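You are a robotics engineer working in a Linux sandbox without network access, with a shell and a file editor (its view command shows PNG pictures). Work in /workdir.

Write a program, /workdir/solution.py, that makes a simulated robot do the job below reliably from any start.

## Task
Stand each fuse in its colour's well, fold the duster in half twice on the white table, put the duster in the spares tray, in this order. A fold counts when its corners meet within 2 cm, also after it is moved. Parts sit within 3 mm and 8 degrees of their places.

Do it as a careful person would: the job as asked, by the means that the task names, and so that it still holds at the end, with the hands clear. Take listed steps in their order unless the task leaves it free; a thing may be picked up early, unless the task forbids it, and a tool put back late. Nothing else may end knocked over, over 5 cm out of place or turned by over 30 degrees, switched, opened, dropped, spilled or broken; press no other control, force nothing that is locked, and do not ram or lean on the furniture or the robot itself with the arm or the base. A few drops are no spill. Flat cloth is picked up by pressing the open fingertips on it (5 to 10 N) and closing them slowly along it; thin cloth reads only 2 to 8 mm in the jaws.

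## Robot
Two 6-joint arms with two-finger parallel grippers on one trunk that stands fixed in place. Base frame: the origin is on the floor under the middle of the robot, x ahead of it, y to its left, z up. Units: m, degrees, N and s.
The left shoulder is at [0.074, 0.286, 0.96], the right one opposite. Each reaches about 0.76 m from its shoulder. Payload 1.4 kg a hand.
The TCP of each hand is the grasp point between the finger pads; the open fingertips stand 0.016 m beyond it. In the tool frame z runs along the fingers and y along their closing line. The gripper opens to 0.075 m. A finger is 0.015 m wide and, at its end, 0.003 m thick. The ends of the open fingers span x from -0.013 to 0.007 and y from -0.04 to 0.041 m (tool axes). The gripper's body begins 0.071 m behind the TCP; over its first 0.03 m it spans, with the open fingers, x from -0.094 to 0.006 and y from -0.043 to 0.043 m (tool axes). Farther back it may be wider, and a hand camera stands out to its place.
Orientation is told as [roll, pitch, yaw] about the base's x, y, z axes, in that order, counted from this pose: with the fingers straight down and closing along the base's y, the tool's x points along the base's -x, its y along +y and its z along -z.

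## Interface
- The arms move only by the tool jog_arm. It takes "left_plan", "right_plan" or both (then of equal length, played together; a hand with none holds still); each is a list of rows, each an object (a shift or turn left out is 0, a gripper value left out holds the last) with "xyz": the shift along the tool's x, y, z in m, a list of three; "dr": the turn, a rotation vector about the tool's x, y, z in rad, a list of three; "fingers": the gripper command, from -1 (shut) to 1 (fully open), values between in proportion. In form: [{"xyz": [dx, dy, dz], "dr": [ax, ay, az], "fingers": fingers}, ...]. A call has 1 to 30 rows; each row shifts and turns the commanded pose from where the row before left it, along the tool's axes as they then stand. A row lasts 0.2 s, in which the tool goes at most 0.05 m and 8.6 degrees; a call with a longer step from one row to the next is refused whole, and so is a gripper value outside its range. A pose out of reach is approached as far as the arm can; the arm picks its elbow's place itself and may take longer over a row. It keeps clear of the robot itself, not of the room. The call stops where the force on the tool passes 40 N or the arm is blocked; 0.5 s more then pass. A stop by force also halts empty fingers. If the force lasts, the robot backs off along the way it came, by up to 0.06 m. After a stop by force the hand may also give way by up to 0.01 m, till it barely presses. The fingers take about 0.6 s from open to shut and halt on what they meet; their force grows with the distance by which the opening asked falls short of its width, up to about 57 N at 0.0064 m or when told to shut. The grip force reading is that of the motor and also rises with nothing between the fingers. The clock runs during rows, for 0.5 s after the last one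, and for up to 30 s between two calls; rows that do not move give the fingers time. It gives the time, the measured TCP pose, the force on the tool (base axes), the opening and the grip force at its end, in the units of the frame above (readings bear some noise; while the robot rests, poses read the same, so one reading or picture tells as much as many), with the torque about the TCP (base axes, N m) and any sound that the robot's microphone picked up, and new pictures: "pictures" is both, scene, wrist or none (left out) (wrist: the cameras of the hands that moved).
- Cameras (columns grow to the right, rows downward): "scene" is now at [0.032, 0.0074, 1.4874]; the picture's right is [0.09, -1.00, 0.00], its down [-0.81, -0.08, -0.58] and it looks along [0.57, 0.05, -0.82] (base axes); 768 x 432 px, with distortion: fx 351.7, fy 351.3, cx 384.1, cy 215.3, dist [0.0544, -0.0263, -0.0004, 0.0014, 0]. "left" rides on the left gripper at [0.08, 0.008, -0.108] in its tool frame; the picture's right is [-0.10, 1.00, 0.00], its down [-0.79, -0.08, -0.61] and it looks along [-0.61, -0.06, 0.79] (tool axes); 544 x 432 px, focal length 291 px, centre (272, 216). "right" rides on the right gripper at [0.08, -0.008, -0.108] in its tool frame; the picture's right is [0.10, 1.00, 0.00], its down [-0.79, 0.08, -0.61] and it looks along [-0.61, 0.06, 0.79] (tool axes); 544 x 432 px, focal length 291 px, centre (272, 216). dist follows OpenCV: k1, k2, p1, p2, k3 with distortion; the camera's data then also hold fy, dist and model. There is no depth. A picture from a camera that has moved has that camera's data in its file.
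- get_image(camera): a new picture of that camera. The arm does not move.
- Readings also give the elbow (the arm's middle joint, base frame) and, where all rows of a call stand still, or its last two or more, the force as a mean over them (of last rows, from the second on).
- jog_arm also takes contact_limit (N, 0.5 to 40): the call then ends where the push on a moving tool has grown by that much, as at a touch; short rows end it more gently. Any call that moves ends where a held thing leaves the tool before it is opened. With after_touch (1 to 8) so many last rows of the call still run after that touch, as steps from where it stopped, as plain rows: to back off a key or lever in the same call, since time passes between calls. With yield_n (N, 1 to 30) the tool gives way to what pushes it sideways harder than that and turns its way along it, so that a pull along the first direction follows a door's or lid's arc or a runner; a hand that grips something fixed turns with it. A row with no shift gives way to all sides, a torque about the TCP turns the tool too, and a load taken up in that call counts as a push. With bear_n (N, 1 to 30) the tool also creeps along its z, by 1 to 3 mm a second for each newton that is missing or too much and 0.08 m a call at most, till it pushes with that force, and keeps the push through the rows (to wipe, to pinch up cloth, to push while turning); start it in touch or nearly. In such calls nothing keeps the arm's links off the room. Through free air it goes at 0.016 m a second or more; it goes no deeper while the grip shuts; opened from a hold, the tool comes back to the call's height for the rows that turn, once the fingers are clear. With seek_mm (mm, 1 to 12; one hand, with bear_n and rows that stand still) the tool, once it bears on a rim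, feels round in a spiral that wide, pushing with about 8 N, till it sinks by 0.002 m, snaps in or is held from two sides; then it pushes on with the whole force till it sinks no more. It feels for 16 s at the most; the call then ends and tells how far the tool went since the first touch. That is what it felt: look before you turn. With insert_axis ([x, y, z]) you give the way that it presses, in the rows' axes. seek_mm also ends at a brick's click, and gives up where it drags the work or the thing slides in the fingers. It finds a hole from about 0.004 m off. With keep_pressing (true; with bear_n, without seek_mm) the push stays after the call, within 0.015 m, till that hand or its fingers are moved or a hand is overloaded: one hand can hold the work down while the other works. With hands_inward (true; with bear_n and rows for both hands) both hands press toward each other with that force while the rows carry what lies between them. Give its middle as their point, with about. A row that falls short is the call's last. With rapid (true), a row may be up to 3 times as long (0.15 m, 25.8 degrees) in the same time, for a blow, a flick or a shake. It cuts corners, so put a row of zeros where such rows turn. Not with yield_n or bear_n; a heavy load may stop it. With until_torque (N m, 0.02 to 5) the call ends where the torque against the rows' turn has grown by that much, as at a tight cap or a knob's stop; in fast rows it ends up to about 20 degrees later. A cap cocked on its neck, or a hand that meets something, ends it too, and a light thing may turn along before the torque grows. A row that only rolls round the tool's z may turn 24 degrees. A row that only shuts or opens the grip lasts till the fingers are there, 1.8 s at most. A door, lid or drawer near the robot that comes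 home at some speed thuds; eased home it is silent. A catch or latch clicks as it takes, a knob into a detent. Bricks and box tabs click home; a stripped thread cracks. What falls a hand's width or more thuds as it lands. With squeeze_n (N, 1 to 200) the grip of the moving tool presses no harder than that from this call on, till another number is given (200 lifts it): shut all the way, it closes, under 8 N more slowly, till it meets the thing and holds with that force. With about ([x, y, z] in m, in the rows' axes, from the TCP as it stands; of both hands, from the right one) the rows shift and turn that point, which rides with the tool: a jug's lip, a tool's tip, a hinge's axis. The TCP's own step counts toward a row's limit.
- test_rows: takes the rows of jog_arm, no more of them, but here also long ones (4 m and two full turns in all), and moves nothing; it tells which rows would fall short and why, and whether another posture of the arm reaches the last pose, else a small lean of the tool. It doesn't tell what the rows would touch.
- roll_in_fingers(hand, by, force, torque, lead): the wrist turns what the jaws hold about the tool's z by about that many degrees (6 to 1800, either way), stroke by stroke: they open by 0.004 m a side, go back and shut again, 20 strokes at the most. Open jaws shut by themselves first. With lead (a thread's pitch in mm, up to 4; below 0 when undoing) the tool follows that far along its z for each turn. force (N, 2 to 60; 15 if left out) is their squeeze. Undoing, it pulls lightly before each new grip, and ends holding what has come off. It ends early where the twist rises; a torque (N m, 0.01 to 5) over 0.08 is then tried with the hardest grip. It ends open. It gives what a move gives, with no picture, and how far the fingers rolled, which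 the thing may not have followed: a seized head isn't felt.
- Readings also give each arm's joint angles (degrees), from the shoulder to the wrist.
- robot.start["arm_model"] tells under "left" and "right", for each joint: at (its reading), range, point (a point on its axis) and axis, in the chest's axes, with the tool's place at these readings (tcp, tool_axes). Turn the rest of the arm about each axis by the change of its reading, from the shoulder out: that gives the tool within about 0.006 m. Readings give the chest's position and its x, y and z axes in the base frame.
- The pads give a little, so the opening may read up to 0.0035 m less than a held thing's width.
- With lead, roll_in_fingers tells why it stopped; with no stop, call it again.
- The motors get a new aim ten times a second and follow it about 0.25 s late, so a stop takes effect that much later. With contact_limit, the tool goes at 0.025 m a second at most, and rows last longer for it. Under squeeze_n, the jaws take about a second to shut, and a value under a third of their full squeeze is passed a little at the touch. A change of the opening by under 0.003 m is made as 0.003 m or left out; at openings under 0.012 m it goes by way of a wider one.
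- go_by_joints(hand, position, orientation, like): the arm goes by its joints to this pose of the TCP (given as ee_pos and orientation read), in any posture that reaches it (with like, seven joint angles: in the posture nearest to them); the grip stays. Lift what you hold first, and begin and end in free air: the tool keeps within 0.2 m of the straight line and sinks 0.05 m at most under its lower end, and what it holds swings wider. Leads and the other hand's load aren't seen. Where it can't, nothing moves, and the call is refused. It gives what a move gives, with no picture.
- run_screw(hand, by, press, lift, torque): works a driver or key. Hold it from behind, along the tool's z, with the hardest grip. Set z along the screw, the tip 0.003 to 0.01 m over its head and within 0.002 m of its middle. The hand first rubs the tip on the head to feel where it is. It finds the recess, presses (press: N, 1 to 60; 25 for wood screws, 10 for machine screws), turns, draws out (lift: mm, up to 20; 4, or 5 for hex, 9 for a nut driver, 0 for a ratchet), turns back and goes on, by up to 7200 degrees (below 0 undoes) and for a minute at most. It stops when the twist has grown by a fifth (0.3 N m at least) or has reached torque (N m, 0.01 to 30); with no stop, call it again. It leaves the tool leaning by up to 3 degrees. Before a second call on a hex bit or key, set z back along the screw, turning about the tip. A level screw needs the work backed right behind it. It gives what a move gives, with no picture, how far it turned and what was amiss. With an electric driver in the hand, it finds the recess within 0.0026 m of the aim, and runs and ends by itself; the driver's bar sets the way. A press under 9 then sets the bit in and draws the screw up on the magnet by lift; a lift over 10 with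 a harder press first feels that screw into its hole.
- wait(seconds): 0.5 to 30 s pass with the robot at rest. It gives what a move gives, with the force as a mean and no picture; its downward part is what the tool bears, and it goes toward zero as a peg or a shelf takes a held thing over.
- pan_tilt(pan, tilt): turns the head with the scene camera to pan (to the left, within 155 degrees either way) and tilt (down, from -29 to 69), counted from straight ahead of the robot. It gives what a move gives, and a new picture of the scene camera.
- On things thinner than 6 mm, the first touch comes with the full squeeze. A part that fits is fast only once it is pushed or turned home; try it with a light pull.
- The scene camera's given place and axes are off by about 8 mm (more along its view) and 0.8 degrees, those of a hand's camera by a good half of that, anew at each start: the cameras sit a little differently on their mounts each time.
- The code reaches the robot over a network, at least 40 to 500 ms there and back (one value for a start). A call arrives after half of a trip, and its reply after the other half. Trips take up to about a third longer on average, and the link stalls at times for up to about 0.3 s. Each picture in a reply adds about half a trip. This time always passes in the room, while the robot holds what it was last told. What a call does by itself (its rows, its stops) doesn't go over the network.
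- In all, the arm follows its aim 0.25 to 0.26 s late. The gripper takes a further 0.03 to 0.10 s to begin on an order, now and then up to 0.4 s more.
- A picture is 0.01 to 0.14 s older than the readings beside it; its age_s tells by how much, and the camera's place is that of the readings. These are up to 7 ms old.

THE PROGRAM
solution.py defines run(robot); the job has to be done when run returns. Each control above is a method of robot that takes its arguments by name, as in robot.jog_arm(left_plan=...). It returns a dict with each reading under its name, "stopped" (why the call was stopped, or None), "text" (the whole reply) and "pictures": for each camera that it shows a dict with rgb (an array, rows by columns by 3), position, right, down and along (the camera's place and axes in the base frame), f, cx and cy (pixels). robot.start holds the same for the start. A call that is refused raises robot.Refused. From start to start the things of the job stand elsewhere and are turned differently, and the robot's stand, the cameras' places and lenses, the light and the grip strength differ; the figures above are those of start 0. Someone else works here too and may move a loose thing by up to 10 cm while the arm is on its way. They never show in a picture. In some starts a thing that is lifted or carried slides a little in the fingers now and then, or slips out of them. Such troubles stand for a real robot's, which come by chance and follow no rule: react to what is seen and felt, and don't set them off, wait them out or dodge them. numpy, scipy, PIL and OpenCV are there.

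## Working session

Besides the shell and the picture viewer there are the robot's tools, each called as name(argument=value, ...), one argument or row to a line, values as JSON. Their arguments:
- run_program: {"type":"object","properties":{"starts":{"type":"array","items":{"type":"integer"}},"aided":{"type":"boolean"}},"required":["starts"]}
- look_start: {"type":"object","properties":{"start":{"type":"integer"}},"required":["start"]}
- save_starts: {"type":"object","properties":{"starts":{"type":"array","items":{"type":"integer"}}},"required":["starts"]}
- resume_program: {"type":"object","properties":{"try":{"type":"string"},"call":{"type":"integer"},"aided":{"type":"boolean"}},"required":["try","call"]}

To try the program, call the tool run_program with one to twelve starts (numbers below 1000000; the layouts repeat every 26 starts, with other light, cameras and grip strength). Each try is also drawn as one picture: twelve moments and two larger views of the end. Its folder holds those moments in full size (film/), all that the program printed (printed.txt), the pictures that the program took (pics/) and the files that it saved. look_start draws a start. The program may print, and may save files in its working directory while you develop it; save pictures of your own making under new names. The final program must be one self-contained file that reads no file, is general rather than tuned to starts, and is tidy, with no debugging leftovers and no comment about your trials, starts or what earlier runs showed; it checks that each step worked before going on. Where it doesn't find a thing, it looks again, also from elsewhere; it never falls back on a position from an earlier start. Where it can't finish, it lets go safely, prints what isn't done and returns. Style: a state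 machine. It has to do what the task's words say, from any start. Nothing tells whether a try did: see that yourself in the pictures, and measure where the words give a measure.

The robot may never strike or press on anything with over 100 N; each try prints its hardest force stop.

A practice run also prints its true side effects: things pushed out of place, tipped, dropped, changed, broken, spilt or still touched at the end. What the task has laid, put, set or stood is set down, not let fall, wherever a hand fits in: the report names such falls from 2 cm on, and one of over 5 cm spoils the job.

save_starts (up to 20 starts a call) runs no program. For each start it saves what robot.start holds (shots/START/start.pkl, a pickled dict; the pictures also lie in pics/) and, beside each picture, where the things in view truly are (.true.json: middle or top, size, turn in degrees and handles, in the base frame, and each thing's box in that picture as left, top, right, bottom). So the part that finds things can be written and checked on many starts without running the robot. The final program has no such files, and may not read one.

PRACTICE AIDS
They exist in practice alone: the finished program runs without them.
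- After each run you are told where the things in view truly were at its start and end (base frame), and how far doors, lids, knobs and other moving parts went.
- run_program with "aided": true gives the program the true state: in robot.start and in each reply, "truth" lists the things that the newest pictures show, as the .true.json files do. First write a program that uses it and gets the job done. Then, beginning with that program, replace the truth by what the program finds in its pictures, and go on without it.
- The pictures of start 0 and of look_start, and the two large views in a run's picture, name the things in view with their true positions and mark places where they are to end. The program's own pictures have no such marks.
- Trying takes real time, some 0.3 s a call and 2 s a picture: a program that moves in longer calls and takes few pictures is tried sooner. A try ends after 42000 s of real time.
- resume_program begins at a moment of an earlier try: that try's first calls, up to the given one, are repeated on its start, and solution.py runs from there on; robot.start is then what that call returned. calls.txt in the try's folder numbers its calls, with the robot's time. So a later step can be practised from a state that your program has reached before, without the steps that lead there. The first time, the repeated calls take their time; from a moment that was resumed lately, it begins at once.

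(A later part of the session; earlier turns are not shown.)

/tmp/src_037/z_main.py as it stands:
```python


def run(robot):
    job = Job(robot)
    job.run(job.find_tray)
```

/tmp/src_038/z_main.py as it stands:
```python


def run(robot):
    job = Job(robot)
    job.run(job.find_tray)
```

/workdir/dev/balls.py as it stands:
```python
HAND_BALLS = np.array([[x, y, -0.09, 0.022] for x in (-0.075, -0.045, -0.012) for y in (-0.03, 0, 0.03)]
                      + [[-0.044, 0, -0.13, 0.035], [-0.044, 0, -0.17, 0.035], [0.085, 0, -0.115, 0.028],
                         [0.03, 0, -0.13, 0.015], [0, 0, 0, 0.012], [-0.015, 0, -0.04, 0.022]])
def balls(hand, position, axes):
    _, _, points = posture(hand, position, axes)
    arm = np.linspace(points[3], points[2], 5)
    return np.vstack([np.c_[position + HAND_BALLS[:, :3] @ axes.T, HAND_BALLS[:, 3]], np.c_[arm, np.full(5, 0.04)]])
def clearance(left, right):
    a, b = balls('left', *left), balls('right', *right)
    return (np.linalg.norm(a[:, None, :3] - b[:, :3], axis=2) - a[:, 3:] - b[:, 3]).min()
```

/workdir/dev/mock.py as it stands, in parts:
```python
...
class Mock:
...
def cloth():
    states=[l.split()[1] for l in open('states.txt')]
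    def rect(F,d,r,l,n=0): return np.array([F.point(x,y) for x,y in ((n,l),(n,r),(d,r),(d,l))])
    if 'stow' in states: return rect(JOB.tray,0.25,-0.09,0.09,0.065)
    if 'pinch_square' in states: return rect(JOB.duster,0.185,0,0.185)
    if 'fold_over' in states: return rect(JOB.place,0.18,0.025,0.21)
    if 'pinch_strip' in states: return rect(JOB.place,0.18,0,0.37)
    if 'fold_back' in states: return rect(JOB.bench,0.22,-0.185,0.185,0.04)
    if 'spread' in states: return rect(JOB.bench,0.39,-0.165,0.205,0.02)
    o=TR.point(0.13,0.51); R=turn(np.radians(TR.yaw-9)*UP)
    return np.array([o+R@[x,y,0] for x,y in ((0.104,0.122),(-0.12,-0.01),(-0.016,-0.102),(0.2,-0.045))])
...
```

```bash
cd /workdir && cat src/c_rig.py src/d_cloth_vision.py
```

```text
# ------------------------------------------------------------------------------------ the robot

class ArmModel:
    """Where a hand and its camera truly are, given what the motors read.

    The errors are the six joints' offsets, and the camera's shift and turn on its mount."""
    SPREAD = np.array([0.012] * 3 + [0.03, 0.03, 0.035] + [0.004] * 3 + [0.006] * 3)
    SAG = np.array([0, 0.018, 0.022, 0.03, 0, 0])     # rad per kg m of load on a joint

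    def __init__(self, hand, errors=np.zeros(12)):
        self.hand, self.errors = hand, errors

    def levers(self, position, axes):
        """What each joint's turn does to the tool, and how far each joint sags."""
        _, joints, points = posture(self.hand, position, axes)
        masses = ((0.9, points[2], 2), (0.7, points[3], 3), (0.9, points[4] + 0.06 * axes[:, 2], 6))
        load = sum(mass * (np.cross(place - points, -UP) * joints).sum(1) * (np.arange(6) < after)
                   for mass, place, after in masses)
        return np.cross(joints, position - points), joints, self.SAG * load

    def correction(self, levers):
        shifts, turns, sag = levers
        return (self.errors[:6] + sag) @ shifts, (self.errors[:6] + sag) @ turns

    def true_pose(self, position, axes):
        shift, rotation = self.correction(self.levers(position, axes))
        return position + shift, turn(rotation) @ axes

    def reading_for(self, position, axes):
        reading = position, axes
        for _ in range(2):
            shift, rotation = self.correction(self.levers(*reading))
            reading = position - shift, turn(-rotation) @ axes
        return reading

    def mounted(self, view, axes):
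        return view.moved(axes @ self.errors[6:9], axes @ self.errors[9:])

    def true_view(self, view, position, axes, levers=None):
        levers = self.levers(position, axes) if levers is None else levers
        return self.mounted(view, axes).moved(*self.correction(levers), position)


def calibrate(shots, tips, scene, tray):
    """Fit both arms' errors, the scene camera's and the tray's place to views of the rings.

    shots: (hand, view, TCP as read, axes as read, rings); tips: for each hand, one of its shots
    with the pixels of its open fingertips; scene: (view, rings). Gives the arms' models, the
    scene camera's errors, the tray, and the misfit that is left in the worst view, in pixels."""
    spread = np.concatenate([ArmModel.SPREAD, ArmModel.SPREAD, [0.008] * 3, [0.012] * 3,
                             [0.1, 0.1, 0.1, 10]])
    levers = [ArmModel(hand).levers(position, axes) for hand, _, position, axes, _ in shots]

    def unpack(x):
        return ({'left': ArmModel('left', x[:12]), 'right': ArmModel('right', x[12:24])}, x[24:30],
                Tray(tray.origin + x[30:33], tray.yaw + x[33], tray.order))

    def misfits(x):
        models, head, placed = unpack(x)
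        parts = [ring_misfit(models[hand].true_view(view, position, axes, lever), rings, placed)
                 for (hand, view, position, axes, rings), lever in zip(shots, levers)]
        parts.append(ring_misfit(scene[0].moved(head[:3], head[3:]), scene[1], placed))
        for hand, (view, position, axes, pixels) in tips.items():
            seen = models[hand].mounted(view, axes).project(position + OPEN_APEXES @ axes.T)
            parts.append(3 * (seen - pixels).ravel())
        return parts

    x = np.zeros(len(spread))
    for scale, rounds in ((100, 3), (8, 2), (1.5, 4)):
        x = robust_fit(lambda x: np.concatenate([*misfits(x), x / spread]), x, spread, scale, rounds)
    return *unpack(x), max(np.abs(part).mean() for part in misfits(x)[:len(shots)])


class Rig:
    """The robot, moved and read in the calibrated frame.

    Friction holds each joint back from its command by up to its play. The rig keeps count of this
    slack and takes it up wherever a joint has to turn round."""
    PLAY = np.radians([0.2, 0.75, 0.58, 0.6, 0.35, 0.35])

    def __init__(self, robot):
        self.robot, self.reply = robot, robot.start
        self.models = {hand: ArmModel(hand) for hand in HANDS}
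        self.head_errors = np.zeros(6)
        self.aim = {hand: (self.reading(hand), np.zeros(6)) for hand in HANDS}

    def reading(self, hand):
        return np.array(self.reply[hand + '_ee_pos']), axes_of(*self.reply[hand + '_orientation'])

    def pose(self, hand):
        return self.models[hand].true_pose(*self.reading(hand))

    def fingertips(self, hand):
        position, axes = self.pose(hand)
        return position + axes @ FINGERTIPS

    def opening(self, hand):
        return self.reply[hand + '_grip_width']

    def picture(self, camera):
        """A new picture, with the camera's place as the robot tells it."""
        reply = self.robot.get_image(camera=camera)
        self.reply = {**self.reply, **reply}
        return View(reply['pictures'][camera])

    def look(self, camera):
        view = self.picture(camera)
        if camera == 'scene':
            return view.moved(self.head_errors[:3], self.head_errors[3:])
        return self.models[camera].true_view(view, *self.reading(camera))

    def jog(self, plans, **options):
        """Play rows; tells whether all of them ran."""
        for first in range(0, len(next(iter(plans.values()))), 30):
            rows = {hand + '_plan': plan[first:first + 30] for hand, plan in plans.items()}
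            self.reply = self.robot.jog_arm(**rows, **options)
            cut = bool(self.reply['stopped']) or 'out of reach' in self.reply['text']
            if cut or 'bear_n' in options:
                self.aim.update({hand: (self.reading(hand), np.zeros(6)) for hand in plans})
            if cut:
                return False
        return True

    def rows(self, hand, poses):
        """The rows that lead a hand through poses (as read), from the first of them on."""
        angles = np.radians([posture(hand, *pose)[0] for pose in poses])
        aim, slack = self.aim[hand]
        slack = np.clip(slack + np.radians(posture(hand, *aim)[0]) - angles[0], -self.PLAY, self.PLAY)
        rows, sent = [], None
        for pose, change in zip(poses, np.diff(angles, axis=0, prepend=angles[:1])):
            slack = np.clip(slack + np.clip(8 * change, -self.PLAY, self.PLAY), -self.PLAY, self.PLAY)
            command = jointed(hand, *pose, slack)
            if sent:
                rows.append({'xyz': ((command[0] - sent[0]) @ sent[1]).tolist(),
                             'dr': (turn_between(sent[1], command[1]) @ sent[1]).tolist()})
            sent = command
        self.aim[hand] = poses[-1], slack
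        return rows

    def move(self, routes, step=0.034, opening=None, onward=False, **options):
        """Lead hands through poses, leg by leg together; tells whether they got through.

        A move starts from where a hand is, which takes out what it missed by; or, onward, from
        where it was last sent, which keeps the pull or push that it has. The jaws take on an
        opening at the start, or one for each leg."""
        paths = {hand: [self.aim[hand][0] if onward else self.reading(hand)] for hand in routes}
        first_rows = [0]
        for leg in zip(*routes.values()):
            ways = {}
            for hand, pose in zip(routes, leg):
                start, goal = paths[hand][-1], self.models[hand].reading_for(*pose)
                ways[hand] = start, goal[0] - start[0], turn_between(start[1], goal[1])
            count = 1 + int(max(max(np.linalg.norm(shift) / step, np.linalg.norm(rotation) / 0.11)
                                for _, shift, rotation in ways.values()))
            first_rows.append(first_rows[-1] + count)
            for hand, (start, shift, rotation) in ways.items():
                paths[hand] += [(start[0] + share * shift, turn(share * rotation) @ start[1])
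                                for share in np.arange(1, count + 1) / count]
        plans = {hand: self.rows(hand, path) for hand, path in paths.items()}
        if opening is not None:
            for plan in plans.values():
                for row, width in zip(first_rows, np.atleast_1d(opening)):
                    plan[row]['fingers'] = fingers(width)
        return self.jog(plans, **options)

    def shift(self, hand, by, **options):
        position, axes = self.pose(hand)
        return self.move({hand: [(position + by, axes)]}, **options)

    def arrive(self, goals, within=0.002, passes=3):
        """Lower hands onto poses; tells whether they are now that near.

        Every joint comes from the side that it would go on from, so that a hand stays true
        further down. A hand that misses comes again, with the miss taken off."""
        for _ in range(passes):
            routes = {}
            for hand, goal in goals.items():
                shifts, turns, _ = self.models[hand].levers(*goal)
                rates = np.linalg.solve(np.hstack([shifts, turns]).T, [*-UP, 0, 0, 0])
                routes[hand] = [jointed(hand, *goal, np.where(rates < -0.1, 2, -2) * self.PLAY), goal]
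            if not self.move(routes, step=0.006):
                return False
            misses = {hand: self.pose(hand)[0] - goal[0] for hand, goal in goals.items()}
            note('   arrive', {hand: 1e3 * miss for hand, miss in misses.items()},
                 [np.degrees(turn_between(self.pose(h)[1], goals[h][1])).round(1) for h in goals])
            goals = {hand: goal for hand, goal in goals.items()
                     if np.linalg.norm(misses[hand] * [1, 1, 0.4]) > within
                     or np.linalg.norm(turn_between(self.pose(hand)[1], goal[1])) > 0.02}
            if not goals:
                return True
        return False

    def route(self, hand, position, axes, level):
        """Poses that lead up to a level, across, and down to a pose, all within reach."""
        start, first = self.pose(hand)
        rotation = turn_between(first, axes)
        count = 1 + int(max(gap(start, position) / 0.06, np.linalg.norm(rotation) / 0.3))
        way = []
        for share in np.linspace(0, 1, count + 1):
            point = start + share * (position - start)
            way.append(within_reach(hand, at_level(point, max(point[2], level)),
                                    turn(share * rotation) @ first))
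        if start[2] > level - 0.01:
            way.pop(0)
        if position[2] >= level:
            way.pop()
        return way + [(position, axes)]

    def travel(self, goals, level, **options):
        """Take hands to poses through free air, no lower on the way than a level."""
        routes = {hand: self.route(hand, *goal, level) for hand, goal in goals.items()}
        legs = max(len(route) for route in routes.values())
        return self.move({hand: route + route[-1:] * (legs - len(route))
                          for hand, route in routes.items()}, **options)

    def press(self, spots, force):
        """Press fingertips on spots (point, axes); gives how much higher they rest, or None."""
        above = {hand: tips_at(point + 0.016 * UP, axes) for hand, (point, axes) in spots.items()}
        self.move({hand: [pose] for hand, pose in above.items()}, step=0.02)
        self.arrive(above, passes=2)
        if any(np.linalg.norm((self.pose(hand)[0] - above[hand][0]) * [1, 1, 0.5]) > 0.01
               for hand in spots):
            return None
        rises = dict.fromkeys(spots, 0.0)
        for _ in range(3):
            self.move({hand: [pressing(hand, point + rises[hand] * UP, axes, force)]
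                       for hand, (point, axes) in spots.items()}, step=0.006, onward=True)
            before, rises = rises, {hand: self.fingertips(hand)[2] - spots[hand][0][2] for hand in spots}
            note('   pressed', {h: (np.round(1e3 * (self.fingertips(h) - spots[h][0]), 1),
                                    self.reply[h + '_wrist_force'][2]) for h in spots})
            if all(abs(rises[hand] - before[hand]) < 0.003 for hand in spots):
                break
        return rises

    def grip(self, hands, opening, **options):
        self.jog({hand: [{'fingers': fingers(opening)}] for hand in hands}, **options)


def jointed(hand, position, axes, changes):
    """A pose after small changes (rad) of the joints."""
    _, joints, points = posture(hand, position, axes)
    return position + changes @ np.cross(joints, position - points), turn(changes @ joints) @ axes


def pressing(hand, point, axes, force):
    """The pose to ask for, so that the soft joints press the fingertips straight down on a point."""
    position, _ = tips_at(point, axes)
    _, joints, points = posture(hand, position, axes)
    torques = np.cross(joints, point - points) @ (-force * UP)
    return jointed(hand, position, axes, torques / JOINT_STIFFNESS)


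def fingers(opening):
    return float(np.clip(2 * opening / FULL_OPENING - 1, -1, 1))


def within_reach(hand, position, axes):
    """This pose, or else the nearest one within reach that is leaned outward or lies higher."""
    side = np.cross(unit(flat(position - ARM_BASE[hand])), UP)
    options = sorted(itertools.product(range(0, 61, 4), (0, 0.02, 0.04, 0.06, 0.08)),
                     key=lambda option: option[0] + 300 * option[1])
    for lean, rise in options:
        pose = position + rise * UP, turn(np.radians(lean) * side) @ axes
        if reachable(hand, *pose, elbow=30):
            return pose
    return position, axes


def viewpoint(hand, target, axes, distance, lowest, slant=17):
    """A pose, near these axes, whose camera sees a target at a slant (degrees) to the fingers."""
    sight = CAMERA_IN_TOOL + distance * toward(90 + slant)[[0, 2, 1]]
    side = np.cross(unit(flat(target - ARM_BASE[hand])), UP)
    for lean in sorted(range(-12, 70, 3), key=abs):
        leaned = turn(np.radians(lean) * side) @ axes
        position = target - leaned @ sight
        position[2] = max(position[2], lowest)
        if reachable(hand, position, leaned):
            return position, leaned
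    return None




# ------------------------------------------------------------------------------------ the duster

class Corner:
    """A square corner of the duster's outline: its tip, the way that it points, and how plain it is."""

    def __init__(self, tip, bearing, plainness=1.0):
        self.tip, self.bearing, self.plainness = np.asarray(tip, float), float(bearing), plainness

    def inside(self, depth):
        return self.tip - depth * toward(self.bearing)


class Outline:
    """The duster as one picture shows it, laid onto a level plane."""

    def __init__(self, view, middle, half=0.45, cell=0.0015):
        self.plan = Plan(middle, half, cell)
        self.rgb, self.seen = view.sample(self.plan.points), view.shows(self.plan.points, 2)
        red, green, blue = np.moveaxis(view.rgb.astype(np.float32), 2, 0)
        orange = ndimage.binary_dilation(colour_masks(view.rgb)['orange'] & (blue < 0.7 * red))
        warmth = view.sample(self.plan.points, (red - blue) * orange) * self.seen
        plain = cv2.dilate(warmth, np.ones((7, 7), np.uint8))
        labels, count = ndimage.label((warmth > 0.5 * plain) & (warmth > 25))
        sizes = np.bincount(labels.ravel(), minlength=2)[1:]
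        self.mask = ndimage.binary_fill_holes(labels == 1 + sizes.argmax())
        self.area = self.mask.sum() * cell ** 2
        rims = cv2.findContours(self.mask.astype(np.uint8), cv2.RETR_EXTERNAL, cv2.CHAIN_APPROX_NONE)[0]
        cells = rims[0][:, 0] if rims else np.zeros((0, 2), int)
        self.rim = self.plan.point(cells)
        self.edge = self.rim[ndimage.binary_erosion(self.seen, iterations=3)[cells[:, 1], cells[:, 0]]]

    def corners(self, side=0.03):
        """The places where two straight edges of this length meet squarely, the plainest first."""
        count, found = int(side / self.plan.cell), []
        if len(self.rim) < 6 * count:
            return found
        before, after = np.roll(self.rim, count, 0) - self.rim, np.roll(self.rim, -count, 0) - self.rim
        bend = np.arctan2(np.cross(before, after)[:, 2], (before * after).sum(1)) % (2 * np.pi)
        for index in np.nonzero((bend == ndimage.minimum_filter1d(bend, count, mode='wrap'))
                                & (bend < 2.2))[0]:
            lines = []
            for way in (-1, 1):
                points = self.rim[(index + way * np.arange(3, count + 1)) % len(self.rim), :2]
                _, spread, axes = np.linalg.svd(points - points.mean(0), full_matrices=False)
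                along = axes[0] * np.sign(axes[0] @ (points[-1] - points[0]))
                lines.append((points.mean(0), along, spread[1] / np.sqrt(len(points))))
            (first, one, rough), (second, other, rougher) = lines
            angle = np.degrees(np.arccos(np.clip(one @ other, -1, 1)))
            if abs(angle - 90) < 35:
                tip = first + one * np.linalg.solve(np.array([one, -other]).T, second - first)[0]
                tip = at_level(tip, self.rim[0, 2])
                misfit = np.array([(angle - 90) / 20, rough / 0.0012, rougher / 0.0012,
                                   gap(tip, self.rim[index]) / 0.006])
                found.append(Corner(tip, heading(-one - other), np.exp(-0.5 * misfit @ misfit)))
        return sorted(found, key=lambda corner: -corner.plainness)

    def square_corner(self, guess, play=0):
        """The corner near a guess and turned from it by no more than play (degrees), or None."""
        fits = [self.fitted(Corner(guess.tip, guess.bearing + by)) for by in range(-play, play + 1, 3)]
        return max(filter(None, fits), default=None,
                   key=lambda corner: corner.plainness - 0.005 * abs(corner.bearing - guess.bearing))

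    def fitted(self, guess, reach=0.045):
        """The corner near a guess, as its two edges place it, even if its tip is bent; or None."""
        rim = self.edge[np.linalg.norm(flat(self.edge - guess.tip), axis=1) < reach]
        if len(rim) < 20:
            return None
        tip = rim[np.argmax(rim @ toward(guess.bearing))]
        normals, scatters, lengths = (toward(guess.bearing + 45), toward(guess.bearing - 45)), [], []
        for _ in range(2):
            for normal, along in (normals, normals[::-1]):
                out, back = (self.edge - tip) @ normal, (tip - self.edge) @ along
                edge = out[(back > 0.008) & (back < 0.032) & (np.abs(out) < 0.014)]
                if len(edge) < 0.012 / self.plan.cell:
                    return None
                shift = np.median(edge)
                tip = tip + shift * normal
                scatters.append(np.median(np.abs(edge - shift)))
                lengths.append(np.exp(-((out - shift)[(back > 0) & (back < 0.07)] / 0.003) ** 2).sum())
        plainness = sum(lengths[2:]) * self.plan.cell / 0.14
        return Corner(tip, guess.bearing, plainness) if max(scatters[2:]) < 0.003 else None

    def farthest(self, bearing):
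        return Corner(self.rim[np.argmax(self.rim @ toward(bearing))], bearing)

    def box(self, yaw):
        """The rectangle that fits, turned near to a yaw: its near right corner, depth and width."""
        yaw += wrapped(cv2.minAreaRect(self.rim[:, :2].astype(np.float32))[2] - yaw, 90)
        middle = Frame(self.plan.points[self.mask].mean(0), yaw)
        local = middle.local(self.rim)
        (near, far), (right, left) = [
            [np.median(out[(way * out > 0) & (np.abs(along) <= 0.7 * np.abs(along).max())])
             for way in (-1, 1)] for out, along in (local, local[::-1])]
        return Frame(middle.point(near, right), yaw), far - near, left - right


class Pinch:
    """A way of taking flat cloth: one fingertip pins it down while the outer one sweeps in to it.

    outer is 1 for the finger on the hand's left, -1 for the other, and 0 if both are to sweep."""
    OPENING, FORCE = 0.052, 7

    def __init__(self, hand, pin, yaw, outer, layers=1):
        self.thickness = layers * PRESSED_LAYER
        self.pin, self.yaw, self.outer = pin + self.thickness * UP, yaw, outer
        for self.lean in range(0, 51, 2):
            spots = self.spot(self.OPENING), self.spot(self.OPENING, 0.025), self.spot(0.02)
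            if all(reachable(hand, *tips_at(*spot), elbow=30) for spot in spots):
                break

    def spot(self, opening, rise=0.0):
        """The point between the fingertips, and axes tilted to keep the outer one on the table."""
        span = opening + 0.0046
        tilt = min(np.degrees((self.thickness + 0.00125) / span) - 1, 11)
        axes = stance(self.yaw, self.lean, self.outer * tilt)
        return self.pin + self.outer * axes[:, 1] * span / 2 + rise * UP, axes
```

```bash
cd /workdir && cat src/e_job.py dev/wrap.py dev/sum.py dev/at.py
```

```text
# ------------------------------------------------------------------------------------- the job

# Views of the wells for calibrating: yaw, lean to the left, distance, slant.
RING_VIEWS = {'right': ((0, 0, 0.28, 17), (55, 0, 0.24, 17), (95, 0, 0.25, 17), (-55, 0, 0.24, 17),
                        (0, 16, 0.24, 17), (0, -16, 0.24, 17)),
              'left': ((-60, 0, 0.42, 24), (-110, 0, 0.34, 24), (-70, 0, 0.30, 20), (-15, 0, 0.34, 24))}
FUSE_OPENING = 0.042
TABLE_EDGE = -0.137
EDGE_PINCH = {'left': 0.045, 'right': 0.034}
FIRST_SHIFT = 0.005
CREASE_PINCH, CREASE_INSET = 0.045, 0.022
RAISE, ENTRY, HOLD = (0.008, 0.05), (0.1, 0.035, 55), (0.032, 0.028, 28)
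LANDING = {'left': (-0.026, -0.04), 'right': (0.028, -0.022)}
LAND_Z, LAND_POSE = {'left': 0.034, 'right': 0.018}, (-12, 42, 85)


def fuse_hold(fuse, axes):
    """The TCP for gripping a standing fuse: as deep as its well lets the fingers go."""
    return fuse.top - 0.017 * UP - axes @ [-0.004, 0.0, -0.001]


class Job:
    """The state machine. Each state is a method that does a step and returns the next state."""

    def __init__(self, robot):
        self.rig, self.tries = Rig(robot), collections.Counter()
        self.tray = None
        self.loose, self.seated = {}, set()
        self.fuse = self.grasp = self.held = None
        self.bench = self.place = self.duster = self.corners = self.pinches = None
        self.felt, self.folds = {}, 0
        self.to_do = ['stand the fuses in their wells', 'fold the duster twice',
                      'put the duster in the tray']

    def run(self, state):
        while state:
            try:
                state = state()
            except (Trouble, self.rig.robot.Refused) as trouble:
                print('Stopped:', trouble)
                state = None if state == self.give_up else self.give_up
        print('Not done: ' + '; '.join(self.to_do) if self.to_do else 'The job is done.')

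    def attempt(self, what, limit):
        self.tries[what] += 1
        if self.tries[what] > limit:
            raise Trouble(f'could not {what}')
        return self.tries[what]

    def level(self, height):
        return self.tray.table + height

    def park(self, hands=HANDS):
        """Take hands out of the head's view, but not beyond the ends of the table."""
        right = self.tray.origin[1] - 0.15 if self.tray else -0.38
        places = {'left': np.array([0.27, 0.46, 0.96]), 'right': np.array([0.27, max(right, -0.48), 0.96])}
        away = {hand: (places[hand], tool(0)) for hand in hands
                if np.linalg.norm(self.rig.pose(hand)[0] - places[hand]) > 0.03}
        if away:
            self.rig.travel(away, self.level(0.14) if self.tray else 0.94)

    def turn_head(self, attempt):
        """Look another way, differently at each attempt."""
        pan, tilt = self.rig.robot.start['head pan, tilt']
        self.rig.robot.pan_tilt(pan=pan + (-20, 10, -8)[attempt % 3],
                                tilt=min(tilt + (4, -6)[attempt % 2], 68))

    def give_up(self):
        """Set down what the hands hold, let go and draw back."""
        for hand in HANDS:
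            if self.tray and 0.001 < self.rig.opening(hand) < 0.025:
                position, axes = self.rig.pose(hand)
                self.rig.move({hand: [(at_level(position, self.level(0.02)), axes)]}, contact_limit=4)
            self.rig.grip([hand], FUSE_OPENING)
        self.park()

    # -------------------------------------------------------------------------- calibration

    def find_tray(self):
        attempt = self.attempt('find the tray', 6)
        self.tray = None
        self.park()
        self.rig.grip(HANDS, FULL_OPENING)
        if attempt > 1:
            self.turn_head(attempt)
        view = self.rig.picture('scene')
        self.tray = tray_from_rings(view, find_rings(view))
        return self.calibrate if self.tray else self.find_tray

    def calibrate(self):
        rig, shots, tips, whole = self.rig, [], {}, None
        scene = rig.picture('scene')
        for hand in ('right', 'left'):
            for yaw, lean, distance, slant in RING_VIEWS[hand]:
                pose = viewpoint(hand, self.tray.origin, tool(yaw, lean, 90), distance,
                                 self.level(0.13), slant)
                if pose:
                    rig.travel({hand: pose}, self.level(0.13))
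                    view = rig.picture(hand)
                    rings = find_rings(view, self.tray)
                    shots.append((hand, view, *rig.reading(hand), rings))
                    if len(rings) == len(COLOURS):
                        whole = whole or tray_from_rings(view, rings)
            self.park([hand])
            view, (position, axes) = rig.picture(hand), rig.reading(hand)
            ground = np.max([view.rgb] + [shot[1].rgb for shot in shots if shot[0] == hand], 0)
            pixels = fingertip_pixels(ground, view.project(position + OPEN_APEXES @ axes.T))
            if pixels is not None:
                tips[hand] = view, position, axes, pixels
        if whole is None or len(tips) < 2:
            return self.find_tray
        models, head_errors, tray, misfit = calibrate(
            [shot for shot in shots if shot[4]], tips, (scene, find_rings(scene, whole)), whole)
        note('calibrated', misfit, [len(shot[4]) for shot in shots], tray.origin, tray.yaw)
        if misfit > 2:
            return self.find_tray
        rig.models, rig.head_errors, self.tray = models, head_errors, tray
        return self.survey_fuses

    # -------------------------------------------------------------------------------- fuses

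    def seat(self, colour):
        """A fuse as it stands in its well."""
        well = self.tray.well(colour)
        return Fuse(colour, at_level(well, self.level(WELL_FLOOR + FUSE_LENGTH / 2)), UP, well[2])

    def is_seated(self, view, colour):
        seat = self.seat(colour)
        seen = seat.fitted(view, 0.003 * np.eye(3)[:2], reaches=(3, 2))
        hole = view.sample(self.tray.well(colour) + circle(0.5 * WELL_RADIUS, 8)[0])
        if colour_name(hole):
            note('seated?', colour, colour_name(hole), seen.support(view), gap(seen.middle, seat.middle))
        return (colour_name(hole) == colour and seen.support(view) > 0.2
                and gap(seen.middle, seat.middle) < 0.005)

    def note_fuses(self, view, middle, half):
        """Take note of the loose fuses that stand round about a place; tells their colours."""
        found = {}
        for support, fuse in standing_fuses(view, at_level(middle, self.level(FUSE_LENGTH)), half):
            if (support > 0.38 and fuse.colour not in self.seated
                    and self.tray.clearance(fuse.middle) > 0.004):
                found.setdefault(fuse.colour, fuse)
        self.loose.update(found)
        return set(found)

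    def survey_fuses(self):
        """See from the head which fuses are in their wells and where the others are."""
        self.park()
        view = self.rig.look('scene')
        self.tray = locate_tray(view, self.tray) or self.tray
        self.seated = {colour for colour in COLOURS if self.is_seated(view, colour)}
        self.loose = {}
        if len(self.seated) == len(COLOURS):
            self.to_do.remove('stand the fuses in their wells')
            return self.choose_places
        self.note_fuses(view, self.tray.point(0, 0.05), 0.36)
        note('survey', self.seated, {c: f.middle for c, f in self.loose.items()})
        return self.choose_fuse if len(self.loose) + len(self.seated) == len(COLOURS) \
            else self.search_fuses

    def search_fuses(self):
        """Look for the fuses that the head doesn't see with the right hand's camera."""
        self.attempt('find all the fuses', 12)
        for depth, left in ((-0.1, 0.0), (-0.1, -0.14), (-0.1, 0.16), (0.05, 0.22), (0.05, -0.16)):
            target = self.tray.point(depth, left)
            poses = [viewpoint('right', target, tool(yaw), 0.28, self.level(0.13), 20)
                     for yaw in (0, 45, -45, 80)]
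            if any(poses) and len(self.loose) + len(self.seated) < len(COLOURS):
                self.rig.travel({'right': next(filter(None, poses))}, self.level(0.13))
                view = self.rig.look('right')
                self.seated |= {colour for colour in COLOURS if self.is_seated(view, colour)}
                self.note_fuses(view, target, 0.25)
        return self.choose_fuse if self.loose else self.survey_fuses

    def obstacles(self, colour):
        """The middles of the fuses other than this one."""
        others = [fuse for c, fuse in self.loose.items() if c != colour]
        return np.array([fuse.middle for fuse in others + [self.seat(c) for c in self.seated]]
                        ).reshape(-1, 3)

    def plan_grasp(self, fuse):
        """The cost, and the tool axes for picking a fuse up and for standing it in its well."""
        others = self.obstacles(fuse.colour)

        def cost(fuse, yaw, lean, opening):
            axes = tool(yaw, lean)
            position, top = fuse_hold(fuse, axes), fuse.top
            if not (reachable('right', position, axes) and reachable('right', position + 0.06 * UP, axes)):
                return np.inf
            ahead, aside = (others - top) @ toward(yaw), np.abs((others - top) @ toward(yaw + 90))
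            room = np.hypot(np.maximum(np.abs(ahead - 0.008) - 0.02, 0),
                            np.maximum(aside - opening / 2 - 0.012, 0)) - FUSE_RADIUS
            return 6000 * max(0, 0.012 - room.min(initial=1)) + 0.1 * abs(yaw - 10)

        best = np.inf, None, None
        for lean in range(0, 37, 4):
            picks = {yaw: cost(fuse, yaw, lean, FUSE_OPENING) for yaw in range(-90, 121, 10)}
            puts = {yaw: cost(self.seat(fuse.colour), yaw, lean, 0.034) + 0.2 * abs(yaw - self.tray.yaw)
                    for yaw in range(-60, 91, 10)}
            pick, put = min(picks, key=picks.get), min(puts, key=puts.get)
            if picks[pick] + puts[put] + lean < best[0]:
                best = picks[pick] + puts[put] + lean, tool(pick, lean), tool(put, lean)
        return best

    def choose_fuse(self):
        costs = {colour: self.plan_grasp(fuse)[0] + 200 * self.tray.clearance(fuse.middle)
                 + 40 * self.tries[f'pick up the {colour} fuse'] for colour, fuse in self.loose.items()}
        self.fuse = self.loose[min(costs, key=costs.get)]
        return self.approach_fuse

    def approach_fuse(self):
        """Hover over the fuse and see it from close by, till it is where the hand goes down."""
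        rig, colour = self.rig, self.fuse.colour
        self.attempt(f'pick up the {colour} fuse', 10)
        cost, *self.grasp = self.plan_grasp(self.fuse)
        if cost == np.inf:
            raise Trouble(f'the {colour} fuse is out of reach')
        hover = fuse_hold(self.fuse, self.grasp[0]) + 0.06 * UP, self.grasp[0]
        rig.travel({'right': hover}, self.level(0.11), opening=FUSE_OPENING)
        view = rig.look('right')
        if colour not in self.note_fuses(view, self.fuse.middle, 0.13):
            return self.survey_fuses
        moved, self.fuse = gap(self.fuse.middle, self.loose[colour].middle), self.loose[colour]
        note('fuse', colour, self.fuse.middle, 'moved', moved)
        return self.approach_fuse if moved > 0.012 else self.grasp_fuse

    def grasp_fuse(self):
        rig, axes = self.rig, self.grasp[0]
        position = fuse_hold(self.fuse, axes)
        rig.arrive({'right': (position + 0.04 * UP, axes)})
        if rig.move({'right': [(position, axes)]}, step=0.01, onward=True, contact_limit=8):
            rig.jog({'right': [{'fingers': fingers(2 * FUSE_RADIUS + 0.005)}, {'fingers': -1}]})
            if self.holds_fuse():
                position, axes = rig.pose('right')
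                note('grasped', (self.fuse.top - position) @ axes, rig.opening('right'))
                self.held = Fuse(self.fuse.colour, (self.fuse.middle - position) @ axes * [1, 0, 1],
                                 axes[2] * [1, 0, 1])
                return self.carry_fuse
        return self.withdraw

    def holds_fuse(self):
        return (abs(self.rig.opening('right') - 2 * FUSE_RADIUS + 0.001) < 0.004
                and self.rig.reply['right_gripper_force'] > 20)

    def withdraw(self):
        """Open the fingers and rise straight up, clear of the fuses."""
        self.rig.grip(['right'], 0.034 if self.rig.opening('right') < 0.03 else FUSE_OPENING)
        position, axes = self.rig.pose('right')
        self.rig.move({'right': [(at_level(position, max(position[2] + 0.05, self.level(0.1))), axes)]},
                      step=0.015)
        return self.survey_fuses

    def in_hand(self):
        """The held fuse, in the base frame."""
        position, axes = self.rig.pose('right')
        return Fuse(self.held.colour, position + axes @ self.held.middle, axes @ self.held.axis)

    def upright_at(self, foot, axes):
        """The pose, near these axes, that holds the fuse upright with its foot at a point."""
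        axes = turn(np.cross(axes @ self.held.axis, UP)) @ axes
        return foot - axes @ self.held.foot, axes

    def carry_fuse(self):
        """Take the fuse to its well: low where the way is free, else over the other fuses."""
        start, well = self.fuse.foot, self.tray.well(self.fuse.colour)
        others = self.obstacles(self.fuse.colour)

        def free(way):
            points = np.concatenate([np.linspace(a, b, 20) for a, b in zip(way, way[1:])])
            return np.linalg.norm(flat(points[:, None] - others), axis=2).min(initial=1) > 0.038

        ways = [[start, well]] + [[start, well - depth * toward(self.tray.yaw), well]
                                  for depth in (0.05, 0.09, -0.05)]
        way = next(filter(free, ways), None)
        points = np.concatenate([np.linspace(a, b, 2 + int(gap(a, b) / 0.012))[1:]
                                 for a, b in itertools.pairwise([start] + (way or ways[0]))])
        depth, _ = self.tray.local(points)
        ground = np.where(depth > 0.01, TRAY_HEIGHT, WELL_TOP)
        ground = np.clip(ground + 0.02 - self.tray.clearance(points), 0, ground) if way else FUSE_LENGTH + 0.004
        points[:, 2] = self.level(ground + 0.012)
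        rotation = turn_between(*self.grasp)
        route = [within_reach('right', *self.upright_at(point, turn(share * rotation) @ self.grasp[0]))
                 for point, share in zip(points, np.linspace(0, 1, len(points)))]
        route.append(self.upright_at(well + 0.012 * UP, self.grasp[1]))
        self.rig.move({'right': route}, step=0.02)
        return self.aim_fuse if self.holds_fuse() else self.withdraw

    def aim_fuse(self):
        """See how the fuse sits in the fingers, and where its well is."""
        self.attempt(f'get the {self.fuse.colour} fuse into its well', 8)
        view, expected = self.rig.look('right'), self.in_hand()
        position, axes = self.rig.pose('right')
        seen = held_fuse(view, expected, axes)
        note('in hand', seen.support(view), (seen.foot - expected.foot) @ axes,
             np.degrees(np.cross(expected.axis, seen.axis)) @ axes)
        if seen.support(view) > 0.3:
            self.held = Fuse(seen.colour, (seen.middle - position) @ axes, seen.axis @ axes)
        tray = locate_tray(view, self.tray)
        if tray is None:
            self.rig.shift('right', 0.06 * UP)
            tray = locate_tray(self.rig.look('scene'), self.tray)
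            if tray is None:
                return self.aim_fuse
        moved, self.tray = gap(tray.well(seen.colour), self.tray.well(seen.colour)), tray
        note('tray moved', moved)
        if moved < 0.012:
            return self.insert_fuse
        self.fuse = self.in_hand()
        self.grasp[0] = self.rig.pose('right')[1]
        return self.carry_fuse

    def insert_fuse(self):
        rig, colour = self.rig, self.fuse.colour
        well = self.tray.well(colour)
        floor = at_level(well, self.level(WELL_FLOOR))
        rig.arrive({'right': self.upright_at(well + 0.004 * UP, self.grasp[1])}, 0.0007, 4)
        rig.move({'right': [self.upright_at(floor - 0.003 * UP, self.grasp[1])]}, step=0.006, onward=True)
        note('  lowered', 1e3 * (self.in_hand().foot - floor), rig.reply['right_wrist_force'])
        if not self.holds_fuse():
            return self.withdraw
        if 0.003 < self.in_hand().foot[2] - floor[2] < 0.013:
            rig.move({'right': [self.upright_at(floor - 0.016 * UP, self.grasp[1])]}, step=0.006,
                     onward=True)
            note('  pushed', 1e3 * (self.in_hand().foot - floor), rig.reply['right_wrist_force'])
        if self.in_hand().foot[2] > floor[2] + 0.008:
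            rig.move({'right': [self.upright_at(well + 0.012 * UP, self.grasp[1])]}, step=0.012,
                     onward=True)
            return self.aim_fuse
        rig.move({'right': [rig.pose('right')]}, step=0.006, onward=True)
        return self.withdraw



# ---- development wrapper
import pickle, base64, time, zlib, traceback
np.set_printoptions(precision=4, suppress=True, linewidth=200)
def _fmt(a):
    if isinstance(a, (float, np.floating)): return '%.4g' % a
    if isinstance(a, np.ndarray): return '[' + ' '.join(_fmt(x) if a.ndim > 1 else '%g' % round(float(x), 4) for x in a) + ']'
    if isinstance(a, dict): return '{' + ', '.join(f'{k}: {_fmt(v)}' for k, v in a.items()) + '}'
    if isinstance(a, (list, tuple)): return '(' + ', '.join(_fmt(v) for v in a) + ')'
    return str(a)
def note(*a):
    with open('trace.txt', 'a') as f: f.write(' '.join(_fmt(x) for x in a) + '\n')
TRUTH = {}
def in_tool(job):
    if 'duster' not in TRUTH: return ''
    c = np.array(TRUTH['duster']['own_corners']); b = job.place.yaw; M = np.array([toward(b), toward(b + 90), UP])
    return 'rel tips ' + _fmt(np.round(1e3 * (c[1:3] - job.rig.fingertips('right')) @ M.T))
LAST = [None]
def truth_note(b):
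    if LAST[0] == TRUTH['duster']['own_corners']: return
    LAST[0] = TRUTH['duster']['own_corners']
    t = TRUTH['duster']; c = np.array(t['own_corners']); M = np.array([toward(b), toward(b + 90), UP])
    rel = lambda i, j: np.round(1e3 * M @ (c[i] - c[j])).astype(int)
    note('TRUTH', np.round(1e3 * (c - [0, 0, 0.74])).astype(int), 'top', round(1e3 * (t.get('top_z') - 0.74)), '| 0-3', rel(0, 3), '1-2', rel(1, 2), '2-3', rel(2, 3), 'spread', round(1e3 * max(np.linalg.norm(a - b) for a in c for b in c)))
def peek(job, cams):
    for c in cams: job.rig.look(c)
    return ''
class Spy:
    def __init__(s, robot, n=0):
        s._r, s.n, s.start, s.Refused, s.log, s.rig = robot, n, robot.start, robot.Refused, {}, None
        for t in robot.start.get('truth') or []: TRUTH[t['name']] = t
    def __getattr__(s, name):
        def call(**kw):
            s.n += 1
            r = getattr(s._r, name)(**kw)
            for c, p in (r.get('pictures') or {}).items(): cv2.imwrite(f'p{s.n:03d}{c[0]}.png', p['rgb'][:, :, ::-1]); note(f'  #{s.n} pic {c}')
            for t in r.get('truth') or []:
                TRUTH[t['name']] = t
                if t['name'] == 'duster' and s.job.place: truth_note(s.job.place.yaw if s.job.folds else s.job.bench.yaw)
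            s.log[s.n] = (name, kw, {k: ({c: {a: b for a, b in p.items() if a != 'rgb'} for c, p in v.items()} if k == 'pictures' else v) for k, v in r.items()})
            extra = [l[:170] for l in r['text'].split('\n') if l and not any(l.startswith(k) for k in ('clock', 'left_', 'right_', 'chest', 'head', 'left joints', 'right joints'))]
            if name == 'jog_arm' and extra: note(f'  #{s.n} !', *extra)
            return r
        return call
def run(robot):
    call, blob = RESUME[min(RESUME, key=lambda t: abs(t - robot.start['clock']))] if RESUME else (0, '')
    spy = Spy(robot, call); job = spy.job = Job(spy); state = 'find_tray'
    if 'TABLE' in globals():
        import os, re
        m = re.search(r'start(\d+)', os.getcwd()); v = TABLE[int(m[1]) // 26 % len(TABLE) if m else int(os.environ.get('V', 0))]; globals().update(v); note('variant', v)
    if RESUME:
        state, saved, rig = _load(blob)
        job.__dict__.update(saved); job.rig.__dict__.update(rig)
    state = START_STATE or state
    def traced(f):
        def g():
            note(f"#{spy.n} t={job.rig.reply['clock']:.0f} {f.__name__}")
            with open('states.txt', 'a') as out: out.write(f'{spy.n} {f.__name__} ' + _dump((f.__name__, {k: v for k, v in job.__dict__.items() if k != 'rig' and not callable(v)}, {k: v for k, v in job.rig.__dict__.items() if k not in ('robot', 'reply')})) + f" {job.rig.reply['clock']}\n")
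            if f.__name__ == STOP_STATE: return None
            nxt = f()
            return nxt and traced(nxt)
        return g
    try: job.run(traced(getattr(job, state)))
    except Exception as e: note(traceback.format_exc()); print('CRASH', repr(e)[:200])
    finally: pickle.dump(spy.log, open('log.pkl', 'wb'))
import io
class _P(pickle.Pickler):
    def persistent_id(s, o):
        return o.__name__ if isinstance(o, type) and globals().get(o.__name__) is o and o.__module__ == Job.__module__ else None
    def reducer_override(s, o):
        return NotImplemented
class _U(pickle.Unpickler):
    def persistent_load(s, name): return globals()[name]
def _dump(x):
    b = io.BytesIO(); _P(b, 2).dump(x); return base64.b64encode(zlib.compress(b.getvalue())).decode()
def _load(text): return _U(io.BytesIO(zlib.decompress(base64.b64decode(text)))).load()
"""sum.py RUN [starts]: corners 0,1,2 relative to 3 (mm) at each survey; jaw readings"""
import sys, glob, re, numpy as np
run = sys.argv[1]; only = sys.argv[2:]
f = lambda v: '(' + ','.join(map(str, v)) + ')'
for d in sorted(glob.glob(f'/workdir/runs/{int(run):03d}_start*'), key=lambda d: int(d.split('start')[-1])):
    s = d.split('start')[-1]
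    if only and s not in only: continue
    out = []; a = None
    for l in open(d + '/trace.txt'):
        if l.startswith('TRUTH'):
            a, b, c = [np.array(x.split(), int) for x in re.findall(r'\d-\d \[(.*?)\]', l)]; spread = int(l.split()[-1]); top = re.search(r'top (\d+)', l)[1]
        elif re.match(r'survey \[', l):
            m = re.search(r'size (\S+) (\S+) (\S+)', l); size = f'{1e3 * float(m[1]):.0f}x{1e3 * float(m[2]):.0f}'
            if a is None: out.append(size)
            elif spread < 200: out.append(f'\n      SQ {size} 0{f(a)} 1{f(b + c)} 2{f(c)} top{top} ={spread}')
            elif float(m[1]) < .28 and spread > 300: out.append(f'STRIP {size} L{f(a)} R{f(b)}')
            else: out.append('flat' if spread > 450 else 'heap')
        elif l.startswith('   closed'): out.append('/'.join(re.findall(r't: \(([\d.]+)', l)))
        elif ' ! ' in l and 'held thing' not in l: out.append('!' + l.split()[0])
    print(s, *out)
"""at.py RUN 'regex' offsets(comma, in pictures before(-)/after(+) the line) cols scale crop starts..."""
import sys,re,cv2,numpy as np
run,pat,offs,cols,scale,crop,*starts=sys.argv[1:]; cols=int(cols); scale=float(scale); ims=[]
nth=0
if '@' in pat: pat,nth=pat.split('@'); nth=int(nth)
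for s in starts:
    d=f'/workdir/runs/{int(run):03d}_start{s}'; L=open(d+'/trace.txt').read().split('\n')
    hits=[i for i,l in enumerate(L) if re.search(pat,l)]
    if len(hits)<=(nth if nth>=0 else -nth-1): continue
    i=hits[nth]; pics=[(j,*re.match(r'\s*#(\d+) pic (\w)',l).groups()) for j,l in enumerate(L) if re.match(r'\s*#\d+ pic',l)]
    for o in map(int,offs.split(',')):
        c=[p for p in pics if p[0]<i] if o<0 else [p for p in pics if p[0]>i]
        try: _,n,cam=c[o if o<0 else o-1]
        except IndexError: continue
        im=cv2.imread(f'{d}/p{int(n):03d}{cam}.png')
        if crop!='-': x0,y0,x1,y1=map(int,crop.split(',')); im=im[y0:y1,x0:x1]
        if cam!='s': im=im[::-1,::-1]
        im=cv2.resize(im,None,fx=scale,fy=scale,interpolation=cv2.INTER_CUBIC if scale>1 else cv2.INTER_AREA); cv2.putText(im,f'{s}:{n}{cam}',(2,12),0,0.45,(255,0,0),1); ims.append(im)
h,w=max(i.shape[0] for i in ims),max(i.shape[1] for i in ims); out=np.zeros((h*-(-len(ims)//cols),w*cols,3),np.uint8)
for k,im in enumerate(ims): out[k//cols*h:k//cols*h+im.shape[0],k%cols*w:k%cols*w+im.shape[1]]=im
cv2.imwrite('/tmp/a.png',out); print(out.shape)
```

```bash
cd /workdir && python - <<'E'
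s=open('dev/mock.py').read()
s=s.replace("if 'pinch_square' in states","if 'take_square' in states").replace("rect(JOB.place,0.18,0.025,0.21)","rect(JOB.place,0.18,-0.135,0.05)").replace("if 'pinch_strip' in states","if 'raise_end' in states")
open('dev/mock.py','w').write(s)
E
python dev/build.py extra=w1 && for s in 1 8 19 23; do V=0 python dev/mock.py $s c 2>&1 | tail -3; grep -E "^#|unreach|CLEAR|Trace|Error|by " /tmp/mock/trace.txt | cut -c1-130 | awk '{k=$1 $2; if(k!=p||$1!="unreachable")print; p=k}' | tail -32; done
```

```text
1763 lines
The job is done.
time 8.943190574645996
   CLEARANCE -11
#43 t=80 survey_duster
#46 t=89 pinch_edge
#54 t=108 lay_half
#57 t=125 fold_back
#68 t=138 survey_duster
#71 t=144 place_strip
   unreachable right [0.3932 0.1307 0.7529] [63 89 14 80 -50 94]
#83 t=168 raise_end
   CLEARANCE 58
   unreachable left [0.5235 0.1574 0.7568] [-18 86 14 83 11 -33]
   CLEARANCE 60
#91 t=182 take_corners
#106 t=191 fold_over
   CLEARANCE 56
   CLEARANCE 26
   CLEARANCE 16
   CLEARANCE 17
   CLEARANCE 26
   CLEARANCE 26
   CLEARANCE 26
   CLEARANCE 54
   CLEARANCE 30
#121 t=213 survey_duster
   CLEARANCE 18
#124 t=221 place_square
#133 t=231 take_square
   by 60
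#146 t=239 stow
   by 50
#153 t=252 survey_duster
#155 t=254 finish
The job is done.
time 6.335092544555664
   unreachable right [0.5786 0.2912 0.7528] [54 91 14 37 -36 37]
   CLEARANCE 24
   unreachable right [0.5616 0.2634 0.7907] [53 87 14 43 -33 40]
   CLEARANCE 47
#43 t=92 survey_duster
#46 t=99 pinch_edge
#55 t=120 lay_half
#58 t=137 fold_back
#69 t=149 survey_duster
#72 t=155 place_strip
   unreachable right [0.4004 0.1279 0.7556] [57 86 14 79 -33 89]
#84 t=181 raise_end
#92 t=195 take_corners
#107 t=204 fold_over
   CLEARANCE 58
   CLEARANCE 29
   CLEARANCE 19
   CLEARANCE 20
   CLEARANCE 30
   CLEARANCE 30
   CLEARANCE 30
   CLEARANCE 58
   CLEARANCE 32
#122 t=226 survey_duster
   CLEARANCE 18
#125 t=233 place_square
#134 t=244 take_square
   by 60
#147 t=254 stow
   by 55
#154 t=266 survey_duster
#156 t=269 finish
The job is done.
time 5.6153528690338135
#29 t=38 pinch_heap
#36 t=58 spread
#42 t=80 survey_duster
#45 t=87 pinch_edge
#53 t=107 lay_half
#56 t=123 fold_back
#67 t=136 survey_duster
#70 t=142 place_strip
   unreachable right [0.3939 0.1301 0.7529] [63 89 14 80 -50 94]
#82 t=166 raise_end
   CLEARANCE 57
   CLEARANCE 59
#90 t=180 take_corners
#105 t=189 fold_over
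   CLEARANCE 56
   CLEARANCE 25
   CLEARANCE 16
   CLEARANCE 16
   CLEARANCE 25
   CLEARANCE 25
   CLEARANCE 25
   CLEARANCE 53
   CLEARANCE 29
#120 t=212 survey_duster
   CLEARANCE 18
#123 t=219 place_square
#132 t=229 take_square
   by 60
#145 t=238 stow
   by 55
#152 t=250 survey_duster
#154 t=252 finish
The job is done.
time 6.2701709270477295
   unreachable left [0.4196 0.3557 1.0133] [2 6 93 70 2 112]
#43 t=83 survey_duster
   unreachable left [0.6251 0.3924 0.8592] [5 75 14 91 0 116]
#46 t=92 pinch_edge
#53 t=111 lay_half
#56 t=128 fold_back
#68 t=142 survey_duster
#71 t=149 place_strip
   unreachable right [0.4012 0.1207 0.7535] [61 88 14 79 -46 92]
#83 t=174 raise_end
#91 t=189 take_corners
#106 t=197 fold_over
   CLEARANCE 53
   CLEARANCE 24
   CLEARANCE 15
   CLEARANCE 15
   CLEARANCE 25
   CLEARANCE 25
   CLEARANCE 25
   CLEARANCE 54
   CLEARANCE 27
#121 t=220 survey_duster
   CLEARANCE 15
#124 t=227 place_square
#132 t=238 take_square
   by 60
#145 t=248 stow
   by 35
   unreachable right [0.6647 -0.3463 0.7835] [-16 87 17 48 36 38]
#153 t=260 survey_duster
   unreachable right [0.6523 -0.3641 0.8586] [-14 78 14 62 22 32]
#155 t=263 finish
```

```bash
cd /workdir && cat dev/balls.py && V=0 python dev/mock.py 1 c >/dev/null; sed -n '/raise_end/,/place_square/p' /tmp/mock/trace.txt | grep -v "pic\|TRUTH" | cut -c1-170
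```

```text
HAND_BALLS = np.array([[x, y, -0.09, 0.022] for x in (-0.075, -0.045, -0.012) for y in (-0.03, 0, 0.03)]
                      + [[-0.044, 0, -0.13, 0.035], [-0.044, 0, -0.17, 0.035], [0.085, 0, -0.115, 0.028],
                         [0.03, 0, -0.13, 0.015], [0, 0, 0, 0.012], [-0.015, 0, -0.04, 0.022]])
def balls(hand, position, axes):
    _, _, points = posture(hand, position, axes)
    arm = np.linspace(points[3], points[2], 5)
    return np.vstack([np.c_[position + HAND_BALLS[:, :3] @ axes.T, HAND_BALLS[:, 3]], np.c_[arm, np.full(5, 0.04)]])
def clearance(left, right):
    a, b = balls('left', *left), balls('right', *right)
    return (np.linalg.norm(a[:, None, :3] - b[:, :3], axis=2) - a[:, 3:] - b[:, 3]).min()
#83 t=168 raise_end
  corner left ([554.1 125.7 751.3], [-5 -1 0], 0, 0.9646)
   arrive {left: [-0.0001 -0.384 0.4669]} ([0.1 -0.1 -0.1])
   CLEARANCE 58
   pressed {left: ([-0.4 0.1 -1.3], 0)}
   unreachable left [0.5235 0.1574 0.7568] [-18 86 14 83 11 -33]
   CLEARANCE 60
   closed {left: (4, 4, [1 -4 -1])}
#91 t=182 take_corners
  corner right ([386.1 78.8 744.7], [1 -1 0], 0, 0.9709)
   arrive {right: [0.4024 -0.4069 0.0078]} ([-0 -0 0.1])
   pressed {right: ([-1.3 -2.3 -6.1], 0)}
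   pressed {right: ([-1.3 -2.3 -12.2], 0)}
   pressed {right: ([-1.3 -2.3 -18.2], 0)}
   slid [-1 -2 -6] 
   slid [-1 -1 -4] 
   closed {right: (4, 0)}  rel tips [[-41 -32 -3] [139 -32 -3]]
#106 t=191 fold_over
   CLEARANCE 56
   stack [0.3726 0.1259 0.7412] rel tips [[-41 23 -155] [139 23 -155]]
   CLEARANCE 26
   CLEARANCE 16
  corner left ([544.4 171.3 748], [-2 -1 0], 0, 0.671)
  corner right ([371.5 120.4 746.7], [-1 -6 0], 0, 0.9739)
   CLEARANCE 17
   CLEARANCE 26
   arrive {left: [-0.0055 -0.1935 0.1668], right: [-0.0191 -0.7381 0.0362]} ([0.1 0 0], [0.3 0 -0])
   aimed {left: [529.7 125.7 778.2], right: [404.2 105.6 760.7]} 
   landed rel tips [[-25 -155 -20] [155 -155 -20]]
   CLEARANCE 26
   CLEARANCE 26
   CLEARANCE 54
   CLEARANCE 30
   released 
#121 t=213 survey_duster
   CLEARANCE 18
survey [0.4194 -0.052 0.7412] 15.04 size 0.1791 0.1843 1.016
#124 t=221 place_square
```

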